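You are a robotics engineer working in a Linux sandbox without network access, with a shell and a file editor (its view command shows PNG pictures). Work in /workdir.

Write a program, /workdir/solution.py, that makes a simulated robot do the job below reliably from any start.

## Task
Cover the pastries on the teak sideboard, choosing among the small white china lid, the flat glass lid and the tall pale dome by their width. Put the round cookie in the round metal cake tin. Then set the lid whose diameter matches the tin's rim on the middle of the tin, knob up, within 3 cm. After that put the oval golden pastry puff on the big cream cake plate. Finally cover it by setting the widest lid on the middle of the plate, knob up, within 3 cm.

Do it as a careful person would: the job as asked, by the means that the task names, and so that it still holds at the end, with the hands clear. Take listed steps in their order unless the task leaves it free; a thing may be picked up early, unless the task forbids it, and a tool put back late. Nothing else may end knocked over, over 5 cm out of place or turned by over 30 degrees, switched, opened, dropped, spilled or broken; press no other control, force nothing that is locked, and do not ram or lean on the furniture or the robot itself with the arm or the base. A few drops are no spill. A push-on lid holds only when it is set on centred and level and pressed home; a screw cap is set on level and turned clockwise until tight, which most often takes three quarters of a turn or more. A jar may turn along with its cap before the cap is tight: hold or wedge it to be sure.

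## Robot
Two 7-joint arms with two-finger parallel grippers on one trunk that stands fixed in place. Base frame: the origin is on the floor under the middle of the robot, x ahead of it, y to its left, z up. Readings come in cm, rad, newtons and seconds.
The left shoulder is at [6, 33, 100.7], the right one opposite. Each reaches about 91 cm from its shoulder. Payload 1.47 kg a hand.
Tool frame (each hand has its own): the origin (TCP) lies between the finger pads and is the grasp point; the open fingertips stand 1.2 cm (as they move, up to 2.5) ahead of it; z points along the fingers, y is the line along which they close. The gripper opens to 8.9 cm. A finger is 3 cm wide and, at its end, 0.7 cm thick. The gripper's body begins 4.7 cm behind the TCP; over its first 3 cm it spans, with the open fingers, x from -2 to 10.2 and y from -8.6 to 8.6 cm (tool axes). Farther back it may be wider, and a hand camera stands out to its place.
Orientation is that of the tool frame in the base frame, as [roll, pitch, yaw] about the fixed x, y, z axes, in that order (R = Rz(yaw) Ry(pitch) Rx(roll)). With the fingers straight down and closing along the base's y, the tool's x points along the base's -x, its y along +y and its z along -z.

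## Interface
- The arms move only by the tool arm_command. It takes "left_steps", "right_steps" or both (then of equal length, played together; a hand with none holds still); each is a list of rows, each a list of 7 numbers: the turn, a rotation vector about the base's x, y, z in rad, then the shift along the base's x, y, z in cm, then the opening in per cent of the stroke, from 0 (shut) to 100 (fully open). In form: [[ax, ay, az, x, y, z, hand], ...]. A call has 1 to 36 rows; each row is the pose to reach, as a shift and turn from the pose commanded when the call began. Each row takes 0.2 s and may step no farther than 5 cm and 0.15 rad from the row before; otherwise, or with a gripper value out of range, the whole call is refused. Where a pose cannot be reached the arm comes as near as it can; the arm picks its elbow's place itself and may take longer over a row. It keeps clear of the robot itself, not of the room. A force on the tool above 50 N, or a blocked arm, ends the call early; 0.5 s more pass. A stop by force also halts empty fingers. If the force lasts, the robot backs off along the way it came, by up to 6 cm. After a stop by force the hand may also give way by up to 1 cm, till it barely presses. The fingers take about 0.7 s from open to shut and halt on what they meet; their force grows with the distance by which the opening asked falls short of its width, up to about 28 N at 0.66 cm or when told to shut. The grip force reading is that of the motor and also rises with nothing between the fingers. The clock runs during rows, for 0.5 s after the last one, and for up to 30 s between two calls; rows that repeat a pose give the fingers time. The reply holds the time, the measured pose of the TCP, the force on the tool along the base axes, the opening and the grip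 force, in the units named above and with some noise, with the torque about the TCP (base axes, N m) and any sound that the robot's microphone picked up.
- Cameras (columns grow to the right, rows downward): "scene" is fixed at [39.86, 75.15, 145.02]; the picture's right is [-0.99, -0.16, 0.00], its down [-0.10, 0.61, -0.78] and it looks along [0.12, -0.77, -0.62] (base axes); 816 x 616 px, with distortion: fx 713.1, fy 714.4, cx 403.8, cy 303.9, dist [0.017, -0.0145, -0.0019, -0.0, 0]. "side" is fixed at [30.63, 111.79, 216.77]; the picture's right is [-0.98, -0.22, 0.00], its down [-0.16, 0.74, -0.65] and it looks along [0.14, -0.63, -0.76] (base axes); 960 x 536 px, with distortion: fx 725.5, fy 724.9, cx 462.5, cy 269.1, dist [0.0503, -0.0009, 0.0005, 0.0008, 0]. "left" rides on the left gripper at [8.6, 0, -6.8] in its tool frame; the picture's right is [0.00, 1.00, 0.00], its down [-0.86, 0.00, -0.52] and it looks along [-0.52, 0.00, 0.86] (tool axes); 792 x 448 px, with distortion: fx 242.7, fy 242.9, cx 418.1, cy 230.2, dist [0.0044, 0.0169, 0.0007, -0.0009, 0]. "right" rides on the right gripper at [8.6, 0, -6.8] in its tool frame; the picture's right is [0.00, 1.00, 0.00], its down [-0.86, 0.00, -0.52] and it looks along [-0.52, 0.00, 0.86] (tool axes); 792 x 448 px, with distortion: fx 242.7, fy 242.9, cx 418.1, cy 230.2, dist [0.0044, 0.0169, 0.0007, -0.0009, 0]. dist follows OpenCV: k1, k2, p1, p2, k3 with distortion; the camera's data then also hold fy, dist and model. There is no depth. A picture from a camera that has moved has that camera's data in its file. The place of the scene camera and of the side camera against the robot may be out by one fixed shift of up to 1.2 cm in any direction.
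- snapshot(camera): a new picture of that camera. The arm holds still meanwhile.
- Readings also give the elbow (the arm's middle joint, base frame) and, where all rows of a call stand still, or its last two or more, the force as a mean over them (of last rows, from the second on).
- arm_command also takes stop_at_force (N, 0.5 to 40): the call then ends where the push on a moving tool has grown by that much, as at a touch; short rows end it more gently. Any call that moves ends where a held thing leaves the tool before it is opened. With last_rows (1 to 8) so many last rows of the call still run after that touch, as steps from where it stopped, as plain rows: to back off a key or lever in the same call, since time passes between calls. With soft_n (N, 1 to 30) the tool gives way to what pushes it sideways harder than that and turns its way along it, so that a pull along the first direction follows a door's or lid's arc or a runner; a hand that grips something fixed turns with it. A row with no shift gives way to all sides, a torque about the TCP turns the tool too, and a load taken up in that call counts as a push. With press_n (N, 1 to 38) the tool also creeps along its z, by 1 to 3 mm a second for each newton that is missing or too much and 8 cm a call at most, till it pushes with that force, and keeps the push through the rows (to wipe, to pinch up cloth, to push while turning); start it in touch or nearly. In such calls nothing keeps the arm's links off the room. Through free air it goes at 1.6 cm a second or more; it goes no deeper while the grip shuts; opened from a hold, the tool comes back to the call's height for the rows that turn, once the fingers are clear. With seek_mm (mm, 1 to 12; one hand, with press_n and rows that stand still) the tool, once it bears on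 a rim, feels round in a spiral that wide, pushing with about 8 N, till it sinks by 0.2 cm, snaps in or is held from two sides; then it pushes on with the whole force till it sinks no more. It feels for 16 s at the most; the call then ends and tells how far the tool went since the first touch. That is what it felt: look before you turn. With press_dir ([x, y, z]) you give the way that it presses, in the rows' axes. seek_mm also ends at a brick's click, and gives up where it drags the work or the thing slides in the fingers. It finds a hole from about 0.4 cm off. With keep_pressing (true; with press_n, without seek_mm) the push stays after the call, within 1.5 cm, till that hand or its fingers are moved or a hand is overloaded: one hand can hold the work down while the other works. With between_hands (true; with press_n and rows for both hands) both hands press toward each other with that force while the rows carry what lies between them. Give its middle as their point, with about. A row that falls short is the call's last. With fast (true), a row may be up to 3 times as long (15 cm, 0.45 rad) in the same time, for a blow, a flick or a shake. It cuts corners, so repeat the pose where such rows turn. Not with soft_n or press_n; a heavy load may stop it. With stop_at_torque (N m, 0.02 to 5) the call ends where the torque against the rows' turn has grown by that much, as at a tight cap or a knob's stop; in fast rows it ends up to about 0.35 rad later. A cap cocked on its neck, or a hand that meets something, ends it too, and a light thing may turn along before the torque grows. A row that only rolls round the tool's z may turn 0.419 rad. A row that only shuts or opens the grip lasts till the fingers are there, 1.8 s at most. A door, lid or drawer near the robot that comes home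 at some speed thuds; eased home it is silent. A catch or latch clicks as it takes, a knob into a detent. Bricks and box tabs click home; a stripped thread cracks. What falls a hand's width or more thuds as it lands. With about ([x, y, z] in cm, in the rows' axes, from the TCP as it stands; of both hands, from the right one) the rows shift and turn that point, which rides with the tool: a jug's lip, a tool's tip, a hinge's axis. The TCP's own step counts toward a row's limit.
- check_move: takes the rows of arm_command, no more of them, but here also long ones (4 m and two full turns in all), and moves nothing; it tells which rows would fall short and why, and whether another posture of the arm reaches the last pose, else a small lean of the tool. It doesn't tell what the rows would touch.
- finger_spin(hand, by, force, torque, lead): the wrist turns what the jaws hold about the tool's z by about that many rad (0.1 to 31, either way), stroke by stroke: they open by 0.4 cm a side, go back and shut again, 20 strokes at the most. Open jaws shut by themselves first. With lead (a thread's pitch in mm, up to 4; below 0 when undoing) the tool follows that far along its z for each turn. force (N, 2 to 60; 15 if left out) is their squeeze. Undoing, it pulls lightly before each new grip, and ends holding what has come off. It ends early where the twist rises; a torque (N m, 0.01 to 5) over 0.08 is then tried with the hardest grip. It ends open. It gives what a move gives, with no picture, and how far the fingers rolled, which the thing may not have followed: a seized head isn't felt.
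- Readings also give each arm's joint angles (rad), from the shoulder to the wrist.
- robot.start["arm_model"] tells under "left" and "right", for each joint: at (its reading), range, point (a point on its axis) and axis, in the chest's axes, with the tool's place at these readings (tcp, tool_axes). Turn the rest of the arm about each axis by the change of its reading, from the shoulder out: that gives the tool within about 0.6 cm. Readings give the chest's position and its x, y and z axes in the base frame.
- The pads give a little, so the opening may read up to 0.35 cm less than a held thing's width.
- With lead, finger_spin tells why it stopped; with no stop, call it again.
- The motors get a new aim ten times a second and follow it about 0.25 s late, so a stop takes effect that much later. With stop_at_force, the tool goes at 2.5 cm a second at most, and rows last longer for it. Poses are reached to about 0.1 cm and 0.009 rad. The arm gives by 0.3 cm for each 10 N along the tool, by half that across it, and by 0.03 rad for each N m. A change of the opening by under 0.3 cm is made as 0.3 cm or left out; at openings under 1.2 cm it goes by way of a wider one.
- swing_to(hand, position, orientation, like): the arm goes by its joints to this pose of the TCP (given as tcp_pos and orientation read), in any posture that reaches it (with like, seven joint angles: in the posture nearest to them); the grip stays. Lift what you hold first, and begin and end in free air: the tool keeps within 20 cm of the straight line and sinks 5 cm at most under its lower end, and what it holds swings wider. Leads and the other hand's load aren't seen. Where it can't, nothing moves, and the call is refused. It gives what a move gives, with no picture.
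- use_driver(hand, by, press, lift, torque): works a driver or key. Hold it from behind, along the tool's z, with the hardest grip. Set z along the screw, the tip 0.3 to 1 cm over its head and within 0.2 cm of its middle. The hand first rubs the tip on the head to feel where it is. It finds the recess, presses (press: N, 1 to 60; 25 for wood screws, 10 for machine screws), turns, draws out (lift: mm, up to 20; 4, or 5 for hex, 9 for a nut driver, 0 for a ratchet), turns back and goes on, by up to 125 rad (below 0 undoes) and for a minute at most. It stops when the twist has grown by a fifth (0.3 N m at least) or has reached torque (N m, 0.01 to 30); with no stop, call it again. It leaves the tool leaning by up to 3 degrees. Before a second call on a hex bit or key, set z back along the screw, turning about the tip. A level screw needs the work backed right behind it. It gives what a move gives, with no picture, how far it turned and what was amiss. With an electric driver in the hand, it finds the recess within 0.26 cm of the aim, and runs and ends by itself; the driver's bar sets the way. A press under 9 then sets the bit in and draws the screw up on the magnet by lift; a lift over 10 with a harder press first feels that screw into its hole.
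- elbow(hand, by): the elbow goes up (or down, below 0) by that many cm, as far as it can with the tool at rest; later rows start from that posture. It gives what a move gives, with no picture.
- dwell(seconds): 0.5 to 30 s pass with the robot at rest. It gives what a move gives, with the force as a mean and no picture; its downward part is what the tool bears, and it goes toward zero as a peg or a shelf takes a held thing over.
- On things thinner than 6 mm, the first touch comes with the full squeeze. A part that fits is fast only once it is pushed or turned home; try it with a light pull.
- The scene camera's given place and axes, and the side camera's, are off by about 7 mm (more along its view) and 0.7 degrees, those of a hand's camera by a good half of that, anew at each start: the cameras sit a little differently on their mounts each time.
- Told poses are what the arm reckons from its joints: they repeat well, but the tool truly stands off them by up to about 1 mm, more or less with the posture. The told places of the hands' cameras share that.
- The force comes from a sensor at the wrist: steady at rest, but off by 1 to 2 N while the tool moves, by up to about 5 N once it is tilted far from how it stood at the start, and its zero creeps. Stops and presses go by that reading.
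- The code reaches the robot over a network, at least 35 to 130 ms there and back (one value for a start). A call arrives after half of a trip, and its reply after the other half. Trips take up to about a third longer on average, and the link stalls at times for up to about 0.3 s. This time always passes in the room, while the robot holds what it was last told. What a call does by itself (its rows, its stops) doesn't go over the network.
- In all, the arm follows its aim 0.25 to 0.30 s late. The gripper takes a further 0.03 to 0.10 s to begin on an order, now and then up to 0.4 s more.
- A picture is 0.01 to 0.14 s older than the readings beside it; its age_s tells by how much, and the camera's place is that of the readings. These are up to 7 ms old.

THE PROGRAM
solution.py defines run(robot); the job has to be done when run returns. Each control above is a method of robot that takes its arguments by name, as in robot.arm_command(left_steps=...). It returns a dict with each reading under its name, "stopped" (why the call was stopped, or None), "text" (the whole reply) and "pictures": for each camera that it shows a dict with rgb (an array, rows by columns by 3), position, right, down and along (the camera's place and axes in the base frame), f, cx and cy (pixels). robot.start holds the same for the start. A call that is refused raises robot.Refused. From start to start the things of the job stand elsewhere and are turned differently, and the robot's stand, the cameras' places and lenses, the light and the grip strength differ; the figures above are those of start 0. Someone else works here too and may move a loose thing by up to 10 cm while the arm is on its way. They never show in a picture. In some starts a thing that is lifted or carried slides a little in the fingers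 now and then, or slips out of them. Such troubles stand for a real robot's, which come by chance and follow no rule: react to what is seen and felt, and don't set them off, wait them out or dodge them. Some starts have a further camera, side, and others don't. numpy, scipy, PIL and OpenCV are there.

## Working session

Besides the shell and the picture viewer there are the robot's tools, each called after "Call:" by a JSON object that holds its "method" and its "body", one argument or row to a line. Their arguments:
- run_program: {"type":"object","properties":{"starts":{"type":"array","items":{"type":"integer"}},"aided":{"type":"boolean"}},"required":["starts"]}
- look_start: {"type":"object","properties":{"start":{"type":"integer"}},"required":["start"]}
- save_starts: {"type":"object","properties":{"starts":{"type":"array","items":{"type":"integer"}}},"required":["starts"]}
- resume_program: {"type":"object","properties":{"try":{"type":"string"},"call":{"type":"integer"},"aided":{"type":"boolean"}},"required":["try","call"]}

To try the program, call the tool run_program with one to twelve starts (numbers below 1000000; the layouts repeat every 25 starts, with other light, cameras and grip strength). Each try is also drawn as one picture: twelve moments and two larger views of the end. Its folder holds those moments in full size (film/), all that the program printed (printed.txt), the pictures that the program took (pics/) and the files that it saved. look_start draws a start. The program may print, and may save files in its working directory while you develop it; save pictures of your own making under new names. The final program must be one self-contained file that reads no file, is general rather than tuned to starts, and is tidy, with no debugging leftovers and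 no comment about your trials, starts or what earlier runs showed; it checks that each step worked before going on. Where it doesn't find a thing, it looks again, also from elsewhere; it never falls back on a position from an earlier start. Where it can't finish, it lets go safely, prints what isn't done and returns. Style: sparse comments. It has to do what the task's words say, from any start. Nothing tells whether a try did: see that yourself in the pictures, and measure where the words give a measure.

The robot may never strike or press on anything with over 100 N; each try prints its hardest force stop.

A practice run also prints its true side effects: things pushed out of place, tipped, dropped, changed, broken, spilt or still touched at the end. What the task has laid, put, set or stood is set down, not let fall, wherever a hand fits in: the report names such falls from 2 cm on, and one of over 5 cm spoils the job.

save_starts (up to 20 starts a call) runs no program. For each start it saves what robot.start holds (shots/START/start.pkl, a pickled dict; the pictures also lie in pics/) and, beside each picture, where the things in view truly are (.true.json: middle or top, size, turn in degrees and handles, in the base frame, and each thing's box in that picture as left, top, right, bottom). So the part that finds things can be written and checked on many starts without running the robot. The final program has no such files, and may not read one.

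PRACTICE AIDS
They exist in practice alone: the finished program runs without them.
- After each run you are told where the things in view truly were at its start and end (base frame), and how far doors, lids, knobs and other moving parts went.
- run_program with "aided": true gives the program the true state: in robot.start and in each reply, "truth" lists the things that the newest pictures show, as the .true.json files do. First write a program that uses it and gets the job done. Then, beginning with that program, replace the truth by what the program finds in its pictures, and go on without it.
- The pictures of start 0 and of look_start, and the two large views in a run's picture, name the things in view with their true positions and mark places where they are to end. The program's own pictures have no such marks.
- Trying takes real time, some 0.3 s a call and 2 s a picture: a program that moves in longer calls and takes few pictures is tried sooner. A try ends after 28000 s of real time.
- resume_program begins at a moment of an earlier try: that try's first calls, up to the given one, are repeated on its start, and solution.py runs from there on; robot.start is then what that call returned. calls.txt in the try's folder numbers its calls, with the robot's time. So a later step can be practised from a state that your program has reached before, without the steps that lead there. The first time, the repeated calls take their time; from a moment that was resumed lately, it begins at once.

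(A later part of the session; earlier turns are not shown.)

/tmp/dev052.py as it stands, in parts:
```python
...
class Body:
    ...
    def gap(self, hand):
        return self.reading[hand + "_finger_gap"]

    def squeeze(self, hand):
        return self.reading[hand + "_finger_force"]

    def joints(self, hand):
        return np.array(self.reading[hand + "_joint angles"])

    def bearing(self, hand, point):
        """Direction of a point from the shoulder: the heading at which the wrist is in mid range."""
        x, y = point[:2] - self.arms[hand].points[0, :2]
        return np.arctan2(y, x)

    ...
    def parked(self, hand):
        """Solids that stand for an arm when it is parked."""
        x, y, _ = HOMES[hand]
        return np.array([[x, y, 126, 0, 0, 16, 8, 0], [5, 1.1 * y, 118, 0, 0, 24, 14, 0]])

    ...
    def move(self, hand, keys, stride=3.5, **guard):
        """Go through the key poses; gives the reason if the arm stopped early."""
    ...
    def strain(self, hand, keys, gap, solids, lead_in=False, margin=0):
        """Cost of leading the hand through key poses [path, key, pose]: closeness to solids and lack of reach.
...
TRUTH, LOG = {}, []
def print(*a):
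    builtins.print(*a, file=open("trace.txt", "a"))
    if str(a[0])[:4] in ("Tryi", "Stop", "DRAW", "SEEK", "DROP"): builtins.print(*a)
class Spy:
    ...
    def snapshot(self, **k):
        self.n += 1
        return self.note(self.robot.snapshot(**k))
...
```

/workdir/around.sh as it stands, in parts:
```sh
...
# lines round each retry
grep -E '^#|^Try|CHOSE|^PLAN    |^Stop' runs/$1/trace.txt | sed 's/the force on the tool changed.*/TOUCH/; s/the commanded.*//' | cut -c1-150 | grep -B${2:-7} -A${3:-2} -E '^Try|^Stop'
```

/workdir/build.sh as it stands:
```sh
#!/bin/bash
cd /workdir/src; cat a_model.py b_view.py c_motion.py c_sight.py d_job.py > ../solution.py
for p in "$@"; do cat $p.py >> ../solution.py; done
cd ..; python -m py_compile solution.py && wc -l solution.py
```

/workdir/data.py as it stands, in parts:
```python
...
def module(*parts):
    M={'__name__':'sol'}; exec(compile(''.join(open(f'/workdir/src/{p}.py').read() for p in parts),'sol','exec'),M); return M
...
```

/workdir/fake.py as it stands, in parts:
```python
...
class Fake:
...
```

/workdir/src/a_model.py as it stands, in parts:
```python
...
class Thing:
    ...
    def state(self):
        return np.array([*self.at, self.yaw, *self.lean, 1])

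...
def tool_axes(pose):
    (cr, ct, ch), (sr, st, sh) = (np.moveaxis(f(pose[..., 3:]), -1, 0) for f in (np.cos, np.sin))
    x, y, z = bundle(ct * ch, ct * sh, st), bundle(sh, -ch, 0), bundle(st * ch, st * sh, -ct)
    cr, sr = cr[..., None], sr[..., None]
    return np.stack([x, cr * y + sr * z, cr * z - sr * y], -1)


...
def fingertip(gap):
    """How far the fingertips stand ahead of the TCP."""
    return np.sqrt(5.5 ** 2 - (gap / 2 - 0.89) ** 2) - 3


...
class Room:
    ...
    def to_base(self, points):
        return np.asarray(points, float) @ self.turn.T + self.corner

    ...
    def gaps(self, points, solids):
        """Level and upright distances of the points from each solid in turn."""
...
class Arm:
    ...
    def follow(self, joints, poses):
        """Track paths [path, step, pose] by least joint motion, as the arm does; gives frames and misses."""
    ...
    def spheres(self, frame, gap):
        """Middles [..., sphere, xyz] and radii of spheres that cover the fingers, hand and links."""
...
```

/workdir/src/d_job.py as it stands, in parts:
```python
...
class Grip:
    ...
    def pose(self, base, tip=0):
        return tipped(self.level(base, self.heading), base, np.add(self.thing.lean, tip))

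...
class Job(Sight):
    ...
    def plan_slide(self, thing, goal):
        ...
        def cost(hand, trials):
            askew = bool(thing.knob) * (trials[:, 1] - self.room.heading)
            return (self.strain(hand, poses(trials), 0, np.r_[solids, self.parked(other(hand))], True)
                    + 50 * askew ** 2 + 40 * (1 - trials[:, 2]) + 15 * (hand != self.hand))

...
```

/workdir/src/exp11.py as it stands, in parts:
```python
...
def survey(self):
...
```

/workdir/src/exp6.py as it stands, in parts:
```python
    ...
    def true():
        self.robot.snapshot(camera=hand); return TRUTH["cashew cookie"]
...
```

Call:
{"method": "run_program", "body": {
  "starts": [1,6,14,3],
  "aided": true
}}

```text
start 1: the program ran to its end; ended at 210 s after 144 calls; force stops 0; side effects: none; picture: runs/092_start1/film.png
truly, at the start (base frame, cm): cashew cookie middle [51.4, -22.0, 83.4], turned 22.0 degrees; round cake tin middle [54.0, -5.0, 86.0], turned -90.0 degrees; glass pot lid middle [74.0, -4.0, 85.2], turned -90.0 degrees; curry puff middle [44.8, -25.1, 84.3], turned -87.0 degrees; cake plate middle [58.0, 20.0, 83.9], turned -90.0 degrees; cake dome middle [67.7, -24.0, 89.5], turned -90.0 degrees; big black oven door middle [43.0, -62.4, 103.1], turned to 0.0 degrees (shut 0.0, open 88.0); china mug lid middle [47.0, 37.0, 84.5], turned -90.0 degrees; pink towel middle [51.4, -66.0, 117.3], its own corners [[41.0, -33.9, 103.6], [42.1, -100.9, 104.9], [72.2, -98.2, 113.3], [72.1, -34.3, 113.0]], 69% lying open
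truly, at the end (base frame, cm): cashew cookie middle [52.9, -5.1, 83.7], turned 29.0 degrees; round cake tin middle [52.8, -5.2, 86.0], turned -88.0 degrees; glass pot lid middle [52.9, -4.7, 91.2], turned -85.0 degrees; cake plate middle [58.0, 20.0, 83.9], turned -90.0 degrees; cake dome middle [58.2, 20.1, 90.5], turned -90.0 degrees; big black oven door middle [43.0, -62.4, 103.1], turned to 0.0 degrees (shut 0.0, open 88.0); pink towel middle [51.4, -66.0, 117.3], its own corners [[41.0, -33.9, 103.6], [42.1, -100.9, 104.9], [72.2, -98.2, 113.3], [72.1, -34.3, 113.0]], 69% lying open; back blind slat middle [82.0, -2.8, 145.5], turned to 0.0 degrees (shut -2.0, open 70.0); back blind slat middle [82.0, 4.9, 145.5], turned to 0.0 degrees (shut -2.0, open 70.0); back blind slat middle [82.0, -10.4, 145.5], turned to 0.0 degrees (shut -2.0, open 70.0)
truly, parts that move: big black oven door turns from 0 (shut) to 88 (open) degrees: 0 at the start, 0 to 0 on the way, 0 at the end; back blind slat turns from -2 (shut) to 70 (open) degrees: 0 at the start, 0 to 0 on the way, 0 at the end; back blind slat turns from -2 (shut) to 70 (open) degrees: 0 at the start, 0 to 0 on the way, 0 at the end; back blind slat turns from -2 (shut) to 70 (open) degrees: 0 at the start, 0 to 0 on the way, 0 at the end; teak sideboard eighth door turns from 0 (shut) to 100 (open) degrees: 0 at the start, 0 to 0 on the way, 0 at the end; back blind slat turns from -2 (shut) to 70 (open) degrees: 0 at the start, 0 to 0 on the way, 0 at the end; back blind slat turns from -2 (shut) to 70 (open) degrees: 0 at the start, 0 to 0 on the way, 0 at the end
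DRAW cookie [ 51.25 -21.8   83.  ] [ 47.98 -17.11  83.  ]
DRAWN cookie [10.9 13.7] -> [ 7.6 18.3] aim [ 7.48 18.59]
DRAW glass lid [74.22 -3.96 83.  ] [74.    0.04 83.  ]
DRAWN lid [33.3 35.7] aim [33.5  35.74]
DRAW glass lid [74.04  0.01 83.  ] [79.8  0.7 83. ]
DRAWN lid [39.1 36.3] aim [39.3 36.4]
DRAW glass lid [79.94  0.66 83.  ] [72.3   0.32 83.  ]

start 6: the program ran to its end; ended at 215 s after 145 calls; force stops 0; side effects: none; picture: runs/092_start6/film.png
truly, at the start (base frame, cm): cashew cookie middle [56.2, -14.8, 83.4], turned 42.0 degrees; round cake tin middle [59.0, 0.0, 86.0], turned -90.0 degrees; glass pot lid middle [79.0, 1.0, 85.2], turned -90.0 degrees; curry puff middle [50.6, -24.0, 84.3], turned 135.0 degrees; cake plate middle [63.0, 25.0, 83.9], turned -90.0 degrees; cake dome middle [72.7, -19.0, 89.5], turned -90.0 degrees
truly, at the end (base frame, cm): cashew cookie middle [58.9, 0.1, 83.7], turned 42.0 degrees; round cake tin middle [59.0, 0.0, 86.0], turned -90.0 degrees; glass pot lid middle [58.9, 0.1, 91.2], turned -85.0 degrees; cake plate middle [63.0, 25.0, 83.9], turned -90.0 degrees; cake dome middle [63.1, 24.9, 90.5], turned -90.0 degrees; big black oven door middle [48.0, -57.4, 103.1], turned to 0.0 degrees (shut 0.0, open 88.0); pink towel middle [56.4, -61.0, 117.3], its own corners [[45.9, -28.8, 103.7], [47.0, -95.9, 104.9], [77.2, -93.2, 113.3], [77.1, -29.3, 113.0]], 69% lying open; back blind slat middle [87.0, 2.2, 145.5], turned to 0.0 degrees (shut -2.0, open 70.0); back blind slat middle [87.0, 9.9, 145.5], turned to 0.0 degrees (shut -2.0, open 70.0)
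truly, parts that move: big black oven door turns from 0 (shut) to 88 (open) degrees: 0 at the start, 0 to 0 on the way, 0 at the end; back blind slat turns from -2 (shut) to 70 (open) degrees: 0 at the start, 0 to 0 on the way, 0 at the end; back blind slat turns from -2 (shut) to 70 (open) degrees: 0 at the start, 0 to 0 on the way, 0 at the end; back blind slat turns from -2 (shut) to 70 (open) degrees: 0 at the start, 0 to 0 on the way, 0 at the end; back blind slat turns from -2 (shut) to 70 (open) degrees: 0 at the start, 0 to 0 on the way, 0 at the end; teak sideboard eighth door turns from 0 (shut) to 100 (open) degrees: 0 at the start, 0 to 0 on the way, 0 at the end; back blind slat turns from -2 (shut) to 70 (open) degrees: 0 at the start, 0 to 0 on the way, 0 at the end; back blind slat turns from -2 (shut) to 70 (open) degrees: 0 at the start, 0 to 0 on the way, 0 at the end
DRAW puff [ 50.36 -24.12  83.  ] [ 55.57 -21.69  83.  ]
DRAWN puff [5.1 6.7] -> [10.2  9.1] aim [10.07  9.01]
DRAW glass lid [78.75  1.09 83.  ] [79.    6.38 83.  ]
DRAWN lid [33.7 36.9] aim [33.5  37.08]
DRAW glass lid [79.24  6.21 83.  ] [84.1  6.9 83. ]
DRAWN lid [38.6 37.5] aim [38.6 37.6]
DRAW glass lid [84.12  6.8  83.  ] [77.18  5.1  83.  ]

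start 14: the program ran to its end; ended at 237 s after 157 calls; force stops 0; side effects: none; picture: runs/092_start14/film.png
truly, at the start (base frame, cm): cashew cookie middle [49.6, -13.6, 83.4], turned -145.0 degrees; round cake tin middle [58.4, 1.7, 86.0], turned 91.0 degrees; glass pot lid middle [79.0, 1.0, 85.2], turned -90.0 degrees; curry puff middle [51.8, -23.2, 84.3], turned 73.0 degrees; cake plate middle [63.0, 25.0, 83.9], turned -90.0 degrees; cake dome middle [72.7, -19.0, 89.5], turned -90.0 degrees; big black oven door middle [48.0, -57.3, 103.1], turned to 0.0 degrees (shut 0.0, open 88.0); china mug lid middle [52.0, 42.0, 84.5], turned -90.0 degrees; pink towel middle [56.4, -61.0, 117.3], its own corners [[46.0, -28.9, 103.6], [47.1, -95.9, 104.9], [77.2, -93.2, 113.3], [77.1, -29.3, 113.0]], 69% lying open
truly, at the end (base frame, cm): cashew cookie middle [66.0, 5.8, 83.7], turned -130.0 degrees; round cake tin middle [65.8, 3.8, 86.0], turned 107.0 degrees; glass pot lid middle [65.6, 3.8, 91.2], turned -73.0 degrees; cake plate middle [62.9, 25.6, 83.9], turned -89.0 degrees; cake dome middle [62.7, 25.0, 90.5], turned -95.0 degrees; big black oven door middle [48.0, -57.3, 103.1], turned to 0.0 degrees (shut 0.0, open 88.0); pink towel middle [56.4, -61.0, 117.3], its own corners [[46.0, -28.9, 103.6], [47.1, -95.9, 104.9], [77.2, -93.2, 113.3], [77.1, -29.3, 113.0]], 69% lying open; back blind slat middle [87.0, 2.2, 145.5], turned to 0.1 degrees (shut -2.0, open 70.0); back blind slat middle [87.0, 9.9, 145.5], turned to 0.1 degrees (shut -2.0, open 70.0)
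truly, parts that move: big black oven door turns from 0 (shut) to 88 (open) degrees: 0 at the start, 0 to 0 on the way, 0 at the end; back blind slat turns from -2 (shut) to 70 (open) degrees: 0 at the start, 0 to 0 on the way, 0 at the end; teak sideboard eighth door turns from 0 (shut) to 100 (open) degrees: 0 at the start, 0 to 0 on the way, 0 at the end; back blind slat turns from -2 (shut) to 70 (open) degrees: 0.1 at the start, 0.1 to 0.1 on the way, 0.1 at the end; back blind slat turns from -2 (shut) to 70 (open) degrees: 0.1 at the start, 0.1 to 0.1 on the way, 0.1 at the end
DRAW cookie [ 48.87 -13.75  83.  ] [ 51.87 -13.75  83.  ]
DRAWN cookie [ 4.1 17.1] -> [ 6.9 17.1] aim [ 6.37 16.95]
DRAW glass lid [78.7   0.97 83.  ] [79.    3.74 83.  ]
DRAWN lid [33.7 34.6] aim [33.5  34.44]
DRAW glass lid [79.02  3.74 83.  ] [84.3  4.3 83. ]
DRAWN lid [38.9 34.9] aim [38.8 35. ]
DRAW glass lid [84.31  4.18 83.  ] [81.79 11.53 83.  ]

start 3: the program ran to its end; ended at 214 s after 146 calls; force stops 0; side effects: none; picture: runs/092_start3/film.png
truly, at the start (base frame, cm): cashew cookie middle [51.7, -8.1, 83.4], turned 16.0 degrees; round cake tin middle [60.0, 6.2, 86.0], turned -180.0 degrees; glass pot lid middle [79.0, 6.0, 85.2], turned -90.0 degrees; curry puff middle [49.7, -19.7, 84.3], turned 43.0 degrees; cake plate middle [63.0, 30.0, 83.9], turned -90.0 degrees; cake dome middle [72.7, -14.0, 89.5], turned -90.0 degrees; big black oven door middle [48.0, -52.3, 103.1], turned to 0.0 degrees (shut 0.0, open 88.0); china mug lid middle [52.0, 47.0, 84.5], turned -90.0 degrees
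truly, at the end (base frame, cm): cashew cookie middle [60.1, 6.5, 83.7], turned 17.0 degrees; round cake tin middle [60.0, 6.2, 86.0], turned -180.0 degrees; glass pot lid middle [60.1, 6.4, 91.2], turned -86.0 degrees; cake plate middle [63.0, 30.0, 83.9], turned -90.0 degrees; cake dome middle [63.2, 30.2, 90.5], turned -90.0 degrees; big black oven door middle [48.0, -52.3, 103.1], turned to 0.0 degrees (shut 0.0, open 88.0); pink towel middle [56.4, -56.0, 117.3], its own corners [[46.3, -24.0, 103.6], [47.1, -90.9, 104.9], [77.2, -88.2, 113.3], [77.1, -24.3, 113.0]], 69% lying open; back blind slat middle [87.0, 7.2, 145.5], turned to 0.0 degrees (shut -2.0, open 70.0); back blind slat middle [87.0, 14.9, 145.5], turned to 0.0 degrees (shut -2.0, open 70.0)
truly, parts that move: big black oven door turns from 0 (shut) to 88 (open) degrees: 0 at the start, 0 to 0 on the way, 0 at the end; back blind slat turns from -2 (shut) to 70 (open) degrees: 0 at the start, 0 to 0 on the way, 0 at the end; back blind slat turns from -2 (shut) to 70 (open) degrees: 0 at the start, 0 to 0 on the way, 0 at the end; back blind slat turns from -2 (shut) to 70 (open) degrees: 0 at the start, 0 to 0 on the way, 0 at the end; teak sideboard eighth door turns from 0 (shut) to 100 (open) degrees: 0 at the start, 0 to 0 on the way, 0 at the end; back blind slat turns from -2 (shut) to 70 (open) degrees: 0 at the start, 0 to 0 on the way, 0 at the end; back blind slat turns from -2 (shut) to 70 (open) degrees: 0 at the start, 0 to 0 on the way, 0 at the end
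DRAW puff [ 50.04 -19.16  83.  ] [ 56.45 -14.22  83.  ]
DRAWN puff [4.2 6. ] -> [10.3 10.6] aim [10.95 11.48]
DRAW glass lid [79.28  6.21 83.  ] [79.   10.86 83.  ]
DRAWN lid [33.2 36.2] aim [33.5  36.56]
DRAW glass lid [78.89 10.47 83.  ] [82.7 11.1 83. ]
DRAWN lid [37.1 36.5] aim [37.2 36.8]
DRAW glass lid [82.67 10.78 83.  ] [78.61 10.35 83.  ]
```

```bash
cd /workdir && for r in 092_start14 092_start1; do echo == $r; grep -E '^#|^DRAW|CHOSE|FIT tin|^Try' runs/$r/trace.txt | sed 's/the force on the tool changed.*/TOUCH/; s/yaw.*moved/moved/; s/tilt.*//' | cut -c1-120 | awk '/FIT tin/{ if ($(NF-2)+0<0.9) next } {print}' | sed -n 8,52p; done
```

```text
== 092_start14
#9 30.1 l n3 [ 47.71 -12.65  92.39] [ -0.  51. -10.] F[0.8, -0.6, -0.6] gap 0.0 22.5N  
DRAWN cookie [ 4.1 17.1] -> [ 6.9 17.1] aim [ 6.37 16.95]
DRAW glass lid [78.7   0.97 83.  ] [79.    3.74 83.  ]
#13 33.7 l n10 [72.99  0.9  96.31] [ 0. 47. -1.] F[0.1, -0.6, -0.2] gap 0.0 22.8N  
#15 39.3 l n24 [77.62  1.15 90.13] [ 0. 47. -0.] F[0.2, -0.5, 0.4] gap 0.0 22.5N in row 24 (left hand): TOUCH
#16 42.3 l n12 [78.18  3.76 90.1 ] [-0. 49.  0.] F[2.2, -1.7, 11.5] gap 0.0 22.0N  
#17 43.8 l n3 [74.12  4.   94.98] [ 0. 48. -0.] F[0.4, -0.7, -0.2] gap 0.0 22.6N  
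DRAWN lid [33.7 34.6] aim [33.5  34.44]
DRAW glass lid [79.02  3.74 83.  ] [84.3  4.3 83. ]
#21 47.1 l n3 [71.86  3.85 94.87] [-0. 61.  1.] F[0.4, -0.9, -0.6] gap 0.0 22.9N  
#23 52.5 l n23 [77.08  3.82 89.84] [ 1. 61. -1.] F[0.6, -1.1, 0.3] gap 0.0 22.6N in row 23 (left hand): TOUCH
#24 57.0 l n19 [82.3   4.15 89.81] [ 0. 62. -0.] F[-4.4, -0.3, 11.7] gap 0.0 21.8N  
#25 58.2 l n3 [77.97  4.42 93.83] [ 0. 61. -0.] F[0.6, -0.5, -0.5] gap 0.0 22.2N  
DRAWN lid [38.9 34.9] aim [38.8 35. ]
CHOSE cookie l11
#29 63.6 l n14 [ 52.13 -13.76  95.48] [-0.  2. 68.] F[-0.1, -0.1, 0.0] gap 6.53 0.0N  
   FIT tin v3 #32 0.70 (was 0.00) [64.81  2.74 83.  ] moved 6.7 err 0.4 
CHOSE cookie l10
#36 68.7 l n5 [ 51.97 -13.64  95.22] [ 0. -1. 94.] F[-0.1, 0.0, -0.2] gap 6.53 0.0N  
#40 73.7 l n2 [ 52.19 -13.73  88.28] [ 0. -1. 94.] F[-0.5, -0.1, -0.1] gap 6.53 0.0N  
#42 75.7 l n6 [ 52.24 -13.76  86.09] [ 0. -1. 94.] F[-0.2, 0.1, -0.1] gap 6.53 0.0N  
#43 77.9 l n8 [ 52.21 -13.69  85.01] [ 0. -1. 94.] F[-0.2, 0.0, 0.4] gap 6.53 0.9N in row 8 (left hand): TOUCH
#44 78.8 l n1 [ 52.23 -13.67  85.2 ] [ 0. -1. 94.] F[-0.3, 0.0, -0.2] gap 6.53 0.0N  
#48 81.3 l n1 [ 52.24 -13.69  85.29] [ 0. -1. 94.] F[0.1, -0.7, 1.8] gap 4.99 0.1N  
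#49 83.0 l n1 [ 52.25 -13.69  85.33] [ 0. -1. 94.] F[-0.3, -0.2, 3.3] gap 4.84 4.3N  
#50 84.0 l n1 [ 52.27 -13.68  85.23] [ 0. -1. 94.] F[0.0, -0.2, 2.5] gap 5.37 0.0N  
#51 85.1 l n1 [ 52.29 -13.69  85.34] [ 0. -1. 94.] F[-0.7, 0.1, 3.9] gap 4.84 10.4N  
#52 86.3 l n3 [ 52.15 -13.62  86.17] [ 0. -1. 94.] F[-0.2, 0.0, -0.4] gap 4.84 9.7N  
#53 87.6 l n3 [ 52.32 -13.69  87.89] [-0. -1. 94.] F[-0.1, -0.1, -0.5] gap 4.84 9.7N  
#54 90.5 l n11 [64.78  2.74 92.9 ] [ 0. -1. 94.] F[-0.1, -0.3, -0.4] gap 4.84 9.8N  
#58 94.2 l n12 [64.79  2.75 87.31] [ 0. -1. 94.] F[-0.2, 0.0, -0.2] gap 4.84 9.8N  
#59 96.5 l n8 [64.79  2.74 86.16] [ 0. -1. 94.] F[-0.2, -0.2, -0.3] gap 4.84 9.6N  
#60 98.2 l n5 [64.78  2.75 85.81] [ 0. -1. 94.] F[-0.2, 0.0, -0.2] gap 4.84 9.9N  
#61 99.2 l n1 [64.78  2.75 85.8 ] [ 0. -1. 94.] F[-0.3, 0.1, -0.2] gap 5.92 0.0N  
#62 100.5 l n3 [64.72  2.85 95.66] [ 0. -1. 94.] F[-0.2, -0.2, -0.7] gap 5.92 0.0N  
CHOSE glass lid l750!
CHOSE glass lid l523!
DRAW glass lid [84.31  4.18 83.  ] [81.79 11.53 83.  ]
#66 113.5 l n17 [76.28  3.49 93.82] [ 0. 70.  4.] F[0.5, -0.9, -0.6] gap 0.0 20.9N  
#68 119.0 l n23 [82.16  4.1  89.58] [-0. 70.  5.] F[0.1, -1.3, 0.3] gap 0.0 20.4N in row 23 (left hand): TOUCH
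#69 125.0 l n27 [79.05  7.76 89.53] [-1. 72.  5.] F[-1.4, -4.0, 11.8] gap 0.0 22.0N  
#70 126.5 l n3 [74.28  7.67 93.  ] [-0. 71.  5.] F[0.5, -1.3, -0.4] gap 0.0 21.1N  
   FIT tin v3 #73 0.10 (was 0.00) [64.04  4.93 83.  ] moved 2.3 err 2.0 
CHOSE glass lid l128!
#74 132.7 l n3 [71.79  6.81 94.64] [ 0. 63.  1.] F[0.8, -0.8, -0.6] gap 5.92 0.0N  
== 092_start1
#9 29.9 l n3 [ 45.45 -16.79  93.79] [-0. 33. -2.] F[0.0, -0.3, 0.1] gap 0.0 19.0N  
DRAWN cookie [10.9 13.7] -> [ 7.6 18.3] aim [ 7.48 18.59]
DRAW glass lid [74.22 -3.96 83.  ] [74.    0.04 83.  ]
#13 33.6 l n10 [68.44 -4.07 96.24] [ 0. 47.  0.] F[0.1, -0.3, 0.4] gap 0.0 19.2N  
#15 39.1 l n24 [72.91 -3.85 90.15] [ 0. 47.  1.] F[-0.2, -0.2, 0.5] gap 0.0 22.3N in row 24 (left hand): TOUCH
#16 42.9 l n16 [72.98 -0.17 90.13] [-1. 49.  1.] F[4.2, -3.0, 11.5] gap 0.0 22.4N  
#17 44.3 l n3 [68.88  0.17 95.18] [ 0. 47.  0.] F[0.0, -0.4, 0.3] gap 0.0 18.8N  
DRAWN lid [33.3 35.7] aim [33.5  35.74]
DRAW glass lid [74.04  0.01 83.  ] [79.8  0.7 83. ]
#21 46.4 l n3 [66.77  0.   94.84] [-0. 61. -0.] F[-0.2, -0.2, -0.4] gap 0.0 19.0N  
#23 51.9 l n24 [72.11  0.16 89.9 ] [ 0. 61. -1.] F[0.2, 0.0, 0.8] gap 0.0 18.7N in row 24 (left hand): TOUCH
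#24 56.5 l n20 [77.91  0.76 89.87] [-0. 62. -0.] F[-3.2, 0.8, 11.5] gap 0.0 22.1N  
#25 57.8 l n3 [73.51  0.93 94.18] [ 0. 61. -1.] F[0.0, -0.3, 0.1] gap 0.0 19.3N  
DRAWN lid [39.1 36.3] aim [39.3 36.4]
CHOSE cookie l11
#29 62.1 l n13 [ 47.29 -17.53  95.29] [-0.  1. 63.] F[0.3, -0.1, 0.1] gap 6.53 0.0N  
#33 66.7 l n3 [ 47.93 -17.22  88.3 ] [-0.  1. 62.] F[-0.1, -0.1, 0.3] gap 6.53 0.0N  
#35 68.6 l n6 [ 48.14 -17.41  86.16] [ 0.  1. 63.] F[-0.1, 0.0, 0.2] gap 6.53 0.1N  
#36 70.9 l n8 [ 48.12 -17.34  85.06] [-0.  1. 63.] F[-0.1, 0.0, 0.7] gap 6.53 0.3N in row 8 (left hand): TOUCH
#37 71.7 l n1 [ 48.1  -17.33  85.21] [-0.  1. 63.] F[-0.3, -0.1, 0.3] gap 6.53 0.1N  
#41 74.1 l n1 [ 48.12 -17.36  85.34] [-0.  1. 63.] F[-0.2, -0.2, 2.1] gap 4.99 0.5N  
#42 74.9 l n1 [ 48.11 -17.36  85.36] [-0.  1. 63.] F[0.1, -0.3, 2.1] gap 4.96 8.4N  
#43 76.0 l n2 [ 48.02 -17.35  86.15] [-0.  1. 63.] F[0.1, -0.2, 0.0] gap 4.96 8.7N  
#44 77.2 l n3 [ 48.12 -17.42  88.  ] [ 0.  2. 63.] F[-0.2, 0.1, -0.1] gap 4.96 7.8N  
#45 80.0 l n11 [54.11 -4.87 92.9 ] [-0.  1. 64.] F[0.0, -0.1, 0.1] gap 4.96 8.1N  
#49 83.4 l n11 [54.1  -4.96 87.38] [ 0.  1. 64.] F[-0.2, 0.0, 0.1] gap 4.96 7.5N  
#50 85.7 l n8 [54.08 -4.92 86.06] [-0.  1. 64.] F[0.0, -0.1, 0.1] gap 4.96 7.4N  
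#51 86.9 l n3 [54.07 -4.93 85.83] [-0.  1. 64.] F[-0.2, 0.0, 0.1] gap 4.96 8.1N  
#52 87.9 l n1 [54.09 -4.92 85.85] [-0.  1. 64.] F[-0.2, 0.0, 0.2] gap 5.92 0.0N  
#53 89.1 l n3 [54.   -4.97 95.82] [-0.  1. 64.] F[0.0, -0.1, -0.2] gap 5.92 0.1N  
CHOSE glass lid l523!
CHOSE glass lid l538
DRAW glass lid [79.94  0.66 83.  ] [72.3   0.32 83.  ]
#57 99.7 l n13 [72.66  0.64 94.77] [ 0. 62. -0.] F[0.0, -0.3, 0.0] gap 0.0 22.8N  
#59 105.2 l n24 [77.93  0.67 89.88] [-1. 62.  0.] F[-0.2, -0.2, 0.7] gap 0.0 22.6N in row 24 (left hand): TOUCH
#60 110.4 l n23 [71.13  0.18 89.84] [-2. 63.  1.] F[2.9, -1.7, 12.6] gap 0.0 22.1N  
#61 111.8 l n3 [66.3   0.35 93.88] [-1. 62.  0.] F[-0.1, -0.4, 0.1] gap 0.0 23.2N  
   FIT tin v3 #64 0.25 (was 0.10) [52.89 -4.77 83.  ] moved 1.2 err 0.4 
CHOSE glass lid l6
#65 115.9 l n6 [68.72  1.5  96.7 ] [  0.  43. -18.] F[-0.1, -0.3, 0.1] gap 5.92 0.0N  
#69 120.9 l n2 [70.91  1.23 90.92] [  0.  44. -17.] F[0.0, -0.1, 0.0] gap 5.92 0.0N  
#71 123.0 l n7 [72.14  0.51 88.28] [  0.  43. -18.] F[-0.1, -0.3, 0.1] gap 5.92 0.1N  
   FIT tin v3 #74 0.02 (was -0.00) [62.67  3.8  83.  ] moved 13.0 err 13.4 
#75 125.4 l n1 [72.12  0.52 88.29] [  0.  43. -18.] F[0.4, 0.1, 0.2] gap 3.57 28.1N  
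#76 126.6 l n3 [72.07  0.61 89.3 ] [ -0.  43. -17.] F[0.0, -0.2, -2.5] gap 3.57 27.8N  
```

```bash
cd /workdir && sed -i 's/+ 40 \* (1 - trials\[:, 2\])/+ 15 * (1 - trials[:, 2])/' src/d_job.py && grep -n '15 \* (1' src/d_job.py; cp -r src bak/src_093; cat runs/083_start6110/printed.txt; grep -E '^#|^DRAW|CHOSE|^PLAN c|^Try' runs/084_start6110/trace.txt | sed 's/the force on the tool changed.*/TOUCH/' | cut -c1-170 | head -34; export OMP_NUM_THREADS=1; python upmap2.py 10 0.1
```

```text
189:                    + 50 * askew ** 2 + 15 * (1 - trials[:, 2]) + 15 * (hand != self.hand))
Trying again: the cookie slipped out
Trying again: the puff slipped out
#1 8.1 l n12 [ 26.51  35.15 113.04] [   0.    2. -160.] F[0.0, -0.3, 0.2] gap 8.88 0.0N  
#2 12.8 r n20 [ 48.68 -33.88 111.3 ] [ -0.  19. -47.] F[-0.6, 0.3, 0.1] gap 8.88 0.2N  
PLAN cookie right cost 83.4 hd -178 tilt 27 roll 0 swing 97 shy 0.0 short 0.2 aside [-0.98  0.87] span 4.9 skew 2 V [0. 0.] H [-0.  0.  6.  6.  6.  6.  7.  7.  7.  7.] cp
PLAN cookie left cost 1064.7 hd -120 tilt 29 roll 0 swing 31 shy 0.0 short 1.2 aside [-0.25  3.54] span 4.9 skew 60 V [0. 0.] H [-0.  0.  6.  6.  6.  6.  7.  7.  7.  7.] 
PLAN cookie right cost 83.3 hd -179 tilt 27 roll 0 swing 97 shy 0.0 short 0.2 aside [-0.41  0.24] span 4.9 skew 1 V [0. 0.] H [-0.  0.  6.  6.  6.  6.  7.  7.  7.  7.] cp
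PLAN cookie left cost 1052.3 hd -120 tilt 29 roll 0 swing 40 shy 0.0 short 0.4 aside [2.01 0.84] span 4.9 skew 60 V [0. 0.] H [-0.  0.  6.  6.  6.  6.  7.  7.  7.  7.] cp
CHOSE cookie r83
#4 21.3 r n20 [ 30.45 -42.77  95.1 ] [   0.   27. -179.] F[0.2, -0.4, -0.5] gap 6.48 0.1N  
#8 26.0 r n2 [ 29.32 -43.53  88.5 ] [   0.   27. -180.] F[0.1, -0.3, -0.3] gap 6.48 0.1N  
#10 28.1 r n6 [ 28.34 -43.52  86.46] [  -0.   27. -180.] F[0.4, -0.1, -0.2] gap 6.48 0.1N  
#11 30.2 r n8 [ 28.33 -43.51  85.49] [   0.   27. -179.] F[0.5, -0.7, 0.3] gap 6.48 0.0N in row 8 (right hand): TOUCH
#12 31.0 r n1 [ 28.32 -43.5   85.56] [   0.   27. -179.] F[0.4, -0.2, -0.3] gap 6.48 0.1N  
#16 33.6 r n1 [ 28.37 -43.52  85.73] [  -0.   26. -179.] F[-0.4, 0.0, 2.6] gap 5.01 0.2N  
#17 35.2 r n1 [ 28.4  -43.53  85.76] [  -0.   26. -179.] F[-0.5, 0.0, 2.7] gap 4.83 8.5N  
#18 36.9 r n2 [ 28.29 -43.43  86.58] [   0.   27. -179.] F[0.5, -0.3, -0.7] gap 4.83 5.0N  
#19 38.2 r n3 [ 28.29 -43.55  88.39] [  -0.   27. -179.] F[0.0, -0.1, -0.8] gap 4.83 5.9N  
#20 42.5 r n18 [ 45.33 -38.2   93.31] [  0.  27. -94.] F[-0.4, 0.1, -0.1] gap 4.83 5.6N  
#24 46.2 r n12 [ 45.25 -38.17  87.74] [  0.  27. -94.] F[-0.1, 0.3, -0.2] gap 4.83 6.0N  
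#25 48.4 r n8 [ 45.26 -38.18  86.49] [  0.  27. -94.] F[-0.3, 0.4, -0.3] gap 4.83 6.1N  
#26 49.9 r n4 [ 45.25 -38.21  86.33] [  0.  27. -94.] F[-0.2, 0.3, -0.1] gap 4.83 5.9N  
#27 50.9 r n1 [ 45.24 -38.21  86.22] [  0.  27. -94.] F[-0.4, 0.4, -0.1] gap 5.88 0.0N  
#28 52.2 r n3 [ 45.4  -35.92  95.69] [  0.  27. -94.] F[-0.4, 0.1, -0.4] gap 5.88 0.0N  
CHOSE glass lid r95!
CHOSE glass lid r35
#32 61.1 r n11 [ 56.96 -49.91  96.86] [ -0.  42. -28.] F[-0.6, 0.7, 0.5] gap 5.88 0.0N  
#36 65.5 r n2 [ 58.35 -50.64  90.97] [ -0.  41. -28.] F[-0.9, 0.5, 0.3] gap 5.88 0.1N  
#38 67.7 r n7 [ 59.59 -51.4   88.36] [  0.  41. -28.] F[-0.8, 0.4, 0.6] gap 5.88 0.0N  
#42 70.9 r n1 [ 59.56 -51.4   88.38] [  0.  41. -28.] F[-1.0, 0.2, 0.8] gap 3.48 28.2N  
#43 71.8 r n1 [ 59.57 -51.41  88.37] [  0.  41. -28.] F[-2.3, 1.1, 2.1] gap 3.48 28.0N  
#44 72.6 r n1 [ 59.57 -51.42  88.37] [  0.  41. -28.] F[-0.6, 0.4, 1.5] gap 3.48 27.8N  
#45 75.3 r n10 [ 60.6  -46.84  89.55] [ -1.  41. -41.] F[-0.8, 0.8, -2.2] gap 3.48 27.5N  
#46 76.4 r n2 [ 60.6  -46.9   90.17] [ -1.  41. -41.] F[-0.7, 0.6, -2.2] gap 3.48 27.6N  
#47 77.6 r n3 [ 60.67 -46.82  88.84] [ -1.  41. -41.] F[-0.4, 1.2, -2.2] gap 3.48 27.7N  
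#48 79.5 r n8 [ 60.62 -46.9   88.36] [ -0.  41. -42.] F[-0.4, 0.6, -1.7] gap 3.48 28.0N in row 6 (right hand): TOUCH
right [('cookie', array([ 5.5, 15. ])), ('puff', array([5.9, 5.9])), ('tin', array([13.5, 30.7])), ('plate', array([17.5, 55.7])), ('china lid', array([ 6.5, 72.7])), ('glass lid', array([33.5, 31.7])), ('dome', array([27.2, 11.7]))] shoulders [array([-64.6,  53.2, 100.7]), array([-17.9,   6.6, 100.7])]
v\u                  8                 10                 12                 14                 16                 18                 20                 22
  8                  .                  . 4489 h-214 s4 -4.4m 3022 h-214 s4 -4.7m                  .                  .                  .                  .
 10                  .                  . 4113 h-210 s2 -4.0m 2642 h-210 s2 -4.2m                  .                  .                  .                  .
 12 6128 h-205 s2 -2.6m 5018 h-205 s2 -3.4m 3709 h-206 s2 -3.8m 1993 h-207 s2 -3.1m                  .                  .                  .                  .
 14 5607 h-200 s2 -2.2m 4438 h-201 s2 -2.7m 3104 h-202 s2 -2.9m 1475 h-203 s2 -2.6m                  .                  .                  .                  .
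 16 4876 h-196 s2 -1.1m 3681 h-198 s2 -1.4m 2393 h-199 s2 -1.8m  796 h-200 s2 -1.5m                  .                  .                  .                  .
 18 4075 h-193 s2  0.2m 3025 h-194 s9 -1.0m 1674 h-195 s9 -1.1m  483 h -18 s2 -1.5   564 h 138 s9 -1.6                   .                  .                  .
 20 3427 h-189 s9  0.0m                  .                  .                  .                  .                  .                  .                  .
 22                  .                  .                  .                  .                  .                  .                  .                  .
 24                  .                  .                  .                  .                  .                  .                  .                  .
```

View /workdir/runs/083_start6110/film.png

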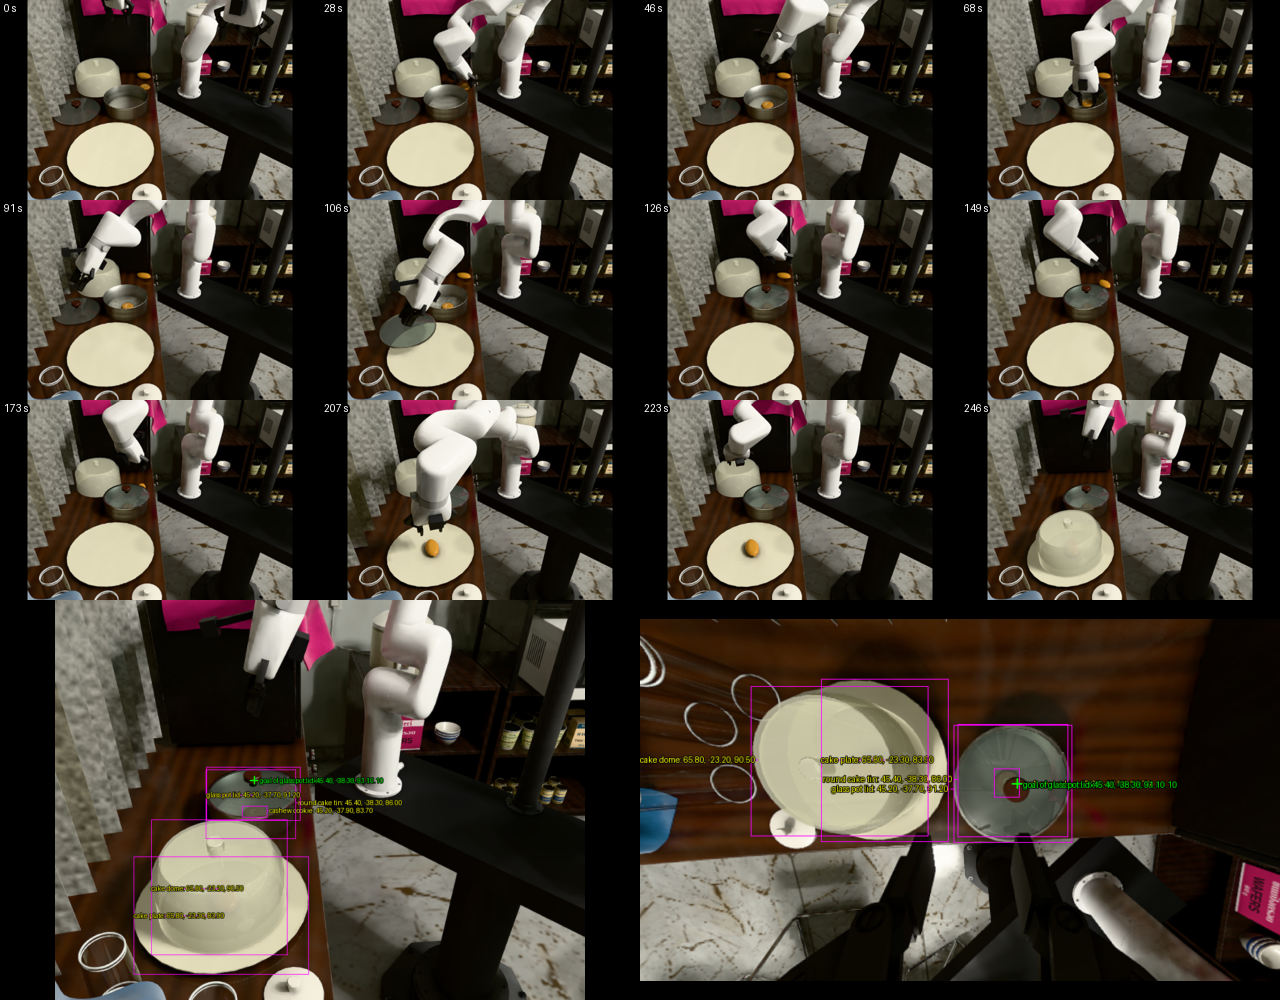

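```bash
cd /workdir && sed -n 1,36p runs/083_start6110/calls.txt; ls runs/083_start6110/pics | head -50; cat runs/076_start5035/calls.txt 2>/dev/null | sed -n 14,34p; ls runs | grep 5035
```

```text
1 8.3 s arm_command
2 13.0 s arm_command
3 13.1 s snapshot
4 21.4 s arm_command
5 21.5 s snapshot
6 21.6 s snapshot
7 21.8 s snapshot
8 26.3 s arm_command
9 26.4 s snapshot
10 28.4 s arm_command
11 30.5 s arm_command
12 31.4 s arm_command
13 31.5 s snapshot
14 31.8 s snapshot
15 31.9 s snapshot
16 34.3 s arm_command
17 35.3 s arm_command
18 36.4 s arm_command
19 37.5 s arm_command
20 38.7 s arm_command
21 40.0 s arm_command
22 43.9 s arm_command
23 44.9 s arm_command
24 46.2 s arm_command
25 46.3 s snapshot
26 46.4 s snapshot
27 46.5 s snapshot
28 51.4 s arm_command
29 51.5 s snapshot
30 51.7 s snapshot
31 51.9 s snapshot
32 57.0 s arm_command
33 57.1 s snapshot
34 59.0 s arm_command
35 61.3 s arm_command
36 62.1 s arm_command
000_left.json
000_left.png
000_right.json
000_right.png
000_scene.json
000_scene.png
000_side.json
000_side.png
004_right.json
004_right.png
007_right.json
007_right.png
008_scene.json
008_scene.png
009_side.json
009_side.png
011_right.json
011_right.png
016_right.json
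016_right.png
017_scene.json
017_scene.png
018_side.json
018_side.png
030_right.json
030_right.png
031_scene.json
031_scene.png
032_side.json
032_side.png
035_right.json
035_right.png
036_scene.json
036_scene.png
037_side.json
037_side.png
040_right.json
040_right.png
045_right.json
045_right.png
046_scene.json
046_scene.png
047_side.json
047_side.png
054_right.json
054_right.png
055_scene.json
055_scene.png
056_side.json
056_side.png
14 34.1 s snapshot
15 34.2 s snapshot
16 36.9 s arm_command
17 38.4 s arm_command
18 39.4 s arm_command
19 40.4 s arm_command
20 41.5 s arm_command
21 42.7 s arm_command
22 47.0 s arm_command
23 47.0 s snapshot
24 47.1 s snapshot
25 47.3 s snapshot
26 48.7 s arm_command
27 49.7 s arm_command
28 50.9 s arm_command
29 51.0 s snapshot
30 51.2 s snapshot
31 51.3 s snapshot
32 57.7 s arm_command
33 57.8 s snapshot
34 57.9 s snapshot
076_start5035
077_start5035
078_start5035
079_start5035
080_start5035
081_start5035
082_start5035
```

```bash
cd /workdir && cat > src/exp12.py <<'E'


# development only: watch a held cookie on its way
def do(self):
    hand = "right"; r = self.reading
    def look():
        self.robot.snapshot(camera=hand); t = TRUTH.get("cashew cookie"); p = self.pose(hand)
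        local = tool_axes(p).T @ (np.array(t["centre"]) - p[:3])
        print("DRAW", p[:3], np.degrees(p[3:]).round(), self.gap(hand), self.squeeze(hand), t["centre"], "tilt", t["tilt"], "in tool", local, "tip", fingertip(self.gap(hand)))
    look()
    here = self.pose(hand); goal = np.array([45.33, -38.2, 93.31, 0, here[4], np.radians(-94)])
    for share, z in ((0.15, 88.6), (0.3, 93.3), (0.5, 93.3), (0.75, 93.3), (1, 93.3)):
        key = here + share * (goal - here); key[2] = z
        self.move(hand, key, stride=3); look()
Job.do = do
E
./build.sh dev exp12
```

```text
1324 solution.py
```

Call:
{"method": "resume_program", "body": {
  "try": "083_start6110",
  "call": 21,
  "aided": true
}}

```text
start 6110: the program ran to its end; ended at 47 s after 11 calls; force stops 0; side effects: none; picture: runs/093_start6110/film.png
truly, at the start (base frame, cm): cashew cookie middle [28.6, -43.6, 83.4], turned 121.0 degrees; round cake tin middle [45.3, -38.2, 86.0], turned -135.0 degrees; glass pot lid middle [60.1, -51.6, 85.2], turned -135.0 degrees; curry puff middle [22.4, -50.3, 84.3], turned 108.0 degrees; cake plate middle [65.8, -23.3, 83.9], turned -135.0 degrees; cake dome middle [41.6, -61.3, 89.5], turned -135.0 degrees; back blind slat middle [55.8, -67.2, 145.5], turned to 0.0 degrees (shut -2.0, open 70.0); back blind slat middle [61.2, -61.8, 145.5], turned to 0.0 degrees (shut -2.0, open 70.0); back blind slat middle [50.4, -72.6, 145.5], turned to 0.0 degrees (shut -2.0, open 70.0); back blind slat middle [66.6, -56.4, 145.5], turned to 0.0 degrees (shut -2.0, open 70.0); back blind slat middle [45.0, -78.0, 145.5], turned to 0.0 degrees (shut -2.0, open 70.0)
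truly, at the end (base frame, cm): cashew cookie middle [28.6, -43.8, 83.4], turned 124.0 degrees; round cake tin middle [45.3, -38.2, 86.0], turned -135.0 degrees; glass pot lid middle [60.1, -51.6, 85.2], turned -135.0 degrees; curry puff middle [22.4, -50.3, 84.3], turned 108.0 degrees; cake plate middle [65.8, -23.3, 83.9], turned -135.0 degrees; cake dome middle [41.6, -61.3, 89.5], turned -135.0 degrees; thai tea box middle [46.7, -35.5, 52.1], turned -127.0 degrees; thai tea box middle [37.2, -44.8, 52.1], turned -127.0 degrees; china mug lid middle [70.0, -3.5, 84.5], turned -135.0 degrees; drinking glass middle [86.3, -19.8, 88.8], turned -135.0 degrees
truly, parts that move: back blind slat turns from -2 (shut) to 70 (open) degrees: 0 at the start, 0 to 0 on the way, 0 at the end; back blind slat turns from -2 (shut) to 70 (open) degrees: 0 at the start, 0 to 0 on the way, 0 at the end; back blind slat turns from -2 (shut) to 70 (open) degrees: 0 at the start, 0 to 0 on the way, 0 at the end; back blind slat turns from -2 (shut) to 70 (open) degrees: 0 at the start, 0 to 0 on the way, 0 at the end; back blind slat turns from -2 (shut) to 70 (open) degrees: 0 at the start, 0 to 0 on the way, 0 at the end; back blind slat turns from -2 (shut) to 70 (open) degrees: 0 at the start, 0 to 0 on the way, 0 at the end; teak sideboard eighth door turns from 0 (shut) to 100 (open) degrees: 0 at the start, 0 to 0 on the way, 0 at the end; big black oven door turns from 0 (shut) to 88 (open) degrees: 0 at the start, 0 to 0 on the way, 0 at the end
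DRAW [ 28.41 -43.59  88.31] [  -0.   28. -175.] 4.89 13.8 [28.6, -43.6, 86.0] tilt 1 in tool [-1.25 -0.04  1.95] tip 2.2756018613993225
DRAW [ 30.96 -42.78  88.6 ] [  -0.   28. -163.] 4.83 0.1 [28.6, -43.8, 83.4] tilt 0 in tool [-0.17 -0.28  5.79] tip 2.284351899712963
DRAW [ 33.52 -42.03  93.3 ] [  -1.   28. -151.] 4.83 0.1 [28.6, -43.8, 83.4] tilt 0 in tool [-0.08  0.76 11.17] tip 2.284351899712963
DRAW [ 36.91 -40.86  93.29] [  -0.   28. -134.] 4.83 0.2 [28.6, -43.8, 83.4] tilt 0 in tool [ 2.34  3.81 12.47] tip 2.284351899712963
DRAW [ 41.07 -39.52  93.33] [  -0.   28. -114.] 4.83 0.0 [28.6, -43.8, 83.4] tilt 0 in tool [ 3.31  9.56 13.04] tip 2.284351899712963
DRAW [ 45.27 -38.22  93.29] [  0.  28. -94.] 4.83 0.1 [28.6, -43.8, 83.4] tilt 0 in tool [ 1.38 16.33 11.76] tip 2.284351899712963
```

```bash
cd /workdir && cat > upmap3.py <<'E'
import sys,time,numpy as np
from fake import *
np.set_printoptions(precision=1,suppress=True,linewidth=200)
n=int(sys.argv[1]); M=module('a_model','b_view','c_motion','c_sight','d_job'); r=Fake(n,M); J=M['Job']
J.view=lambda *a:None; J.fit=lambda self,t,*a:(r.true[t.name].state(),1,1); J.find_room=lambda self,v:setattr(self,'room',r.room); J.align_with_things=lambda *a:None
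j=J(r); r.job=j; j.survey(); ck,puff,tin=j.things[:3]
h=j.hand
US=eval(sys.argv[2])
print('v\\u',*[f'{u:22.1f}' for u in US])
for v in eval(sys.argv[3]):
    row=[]
    for u in US:
        ck.at=j.room.to_base([u,v,83])
        if any(np.linalg.norm((ck.at-o.at)[:2])<o.radius+2.7 for o in j.things[1:]): row.append(' '*21+'.'); continue
        solids=np.r_[j.solids(ck),j.parked(M['other'](h))]; easy=j.bearing(h,ck.at)
        def keys(tr):
            p=M['grip_pose'](ck,ck.at,0,tr[:,1],tr[:,0],4.9,0); return np.stack([p+7*M['UP'],p],1)
        b,c=M['search'](lambda tr:j.strain(h,keys(tr),6.5,solids,True)+300*np.abs(tr[:,1]),[easy-3,-.6],[easy+3,.6],size=96,rounds=6)
        K=np.concatenate([j.pose(h)[None,None],keys(b[None])],1); arm=j.arms[h]; skip=M['between'](K[:,:2],9,.5).shape[1]-1
        fr,miss=arm.follow(j.joints(h),M['between'](K,9,.5)); mid,rad=arm.spheres([f[:,skip:] for f in fr],np.array([[6.5]]))
        cl=[(M['outside'](*gp)-rad).min() for gp in j.room.gaps(mid,solids)]
        row.append('t%3d %3d h%4d s%-2d%4.1f'%(np.degrees(b[1]),min(999,c-300*abs(b[1])),np.degrees(b[0]),np.argmin(cl),min(cl))+('m' if miss[0,skip:].max()>.1 else ' '))
    print('%3d'%v,*row,flush=True)
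E
export OMP_NUM_THREADS=1 OPENBLAS_NUM_THREADS=1; python upmap3.py 10 "[3.5,6,9,12,14,16]" "[10,12,14,16,18,19,21,23,40,42,44]"; grep -n "2.6" src/a_model.py
```

```text
v\u                    3.5                    6.0                    9.0                   12.0                   14.0                   16.0
 10                      .                      .                      . t 20 404 h-168 s15-1.3  t 15 630 h-196 s4 -1.9                       .
 12 t 33 248 h-195 s8 -0.9                       . t 24  37 h-169 s15 0.8  t 17 331 h-176 s15-1.1  t 14 551 h-207 s15-1.7                       .
 14 t 30  27 h-187 s8  0.5  t 26  27 h-179 s8  0.4  t 20  31 h-175 s2  1.1  t 13 230 h-183 s15-0.7  t 11 491 h-203 s2 -1.6                       .
 16 t 27   8 h-189 s9  2.0  t 23   6 h-181 s8  2.3  t 18  20 h-175 s15 1.3  t-30  38 h  54 s15 0.3  t  7 368 h-200 s15-1.0                       .
 18 t-26  13 h   0 s9  1.0  t 21   4 h-184 s9  2.2  t 16  16 h-173 s9  1.5  t-19  35 h  46 s15 0.0  t-23  90 h  63 s15-0.2                       .
 19 t 24   2 h-186 s9  2.3  t 20   5 h-183 s9  1.9  t 16  16 h-170 s9  1.2  t 16  35 h-138 s15 0.1  t-15  53 h  58 s15 0.0  t -6 225 h  75 s15-0.6 
 21 t-22   4 h  -6 s9  2.0  t 18   6 h-177 s9  1.7                       .                      .                      .                      .
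 23 t-19   6 h  -8 s9  1.8                       .                      .                      .                      .                      .
 40 t  0   0 h  91 s10 3.2  t  0  12 h -95 s9  1.8                       .                      .                      .                      .
 42 t  0   3 h  63 s10 2.2  t  0  17 h  68 s10 0.7  t  0  45 h  43 s10 0.0                       .                      .                      .
 44 t  0   9 h  40 s10 1.5  t  0  28 h  37 s10 0.0                       .                      .                      .                      .
261:        self.limits[3] = 0.38, 2.6     # the elbow, from stretched to as far folded as it is driven
311:            (0, half + 2.5, tip - 6.1, 1.7), (0, half / 2 + 3, tip / 2 - 7.5, 1.6), (0, 3, -7.8, 2.6),
```

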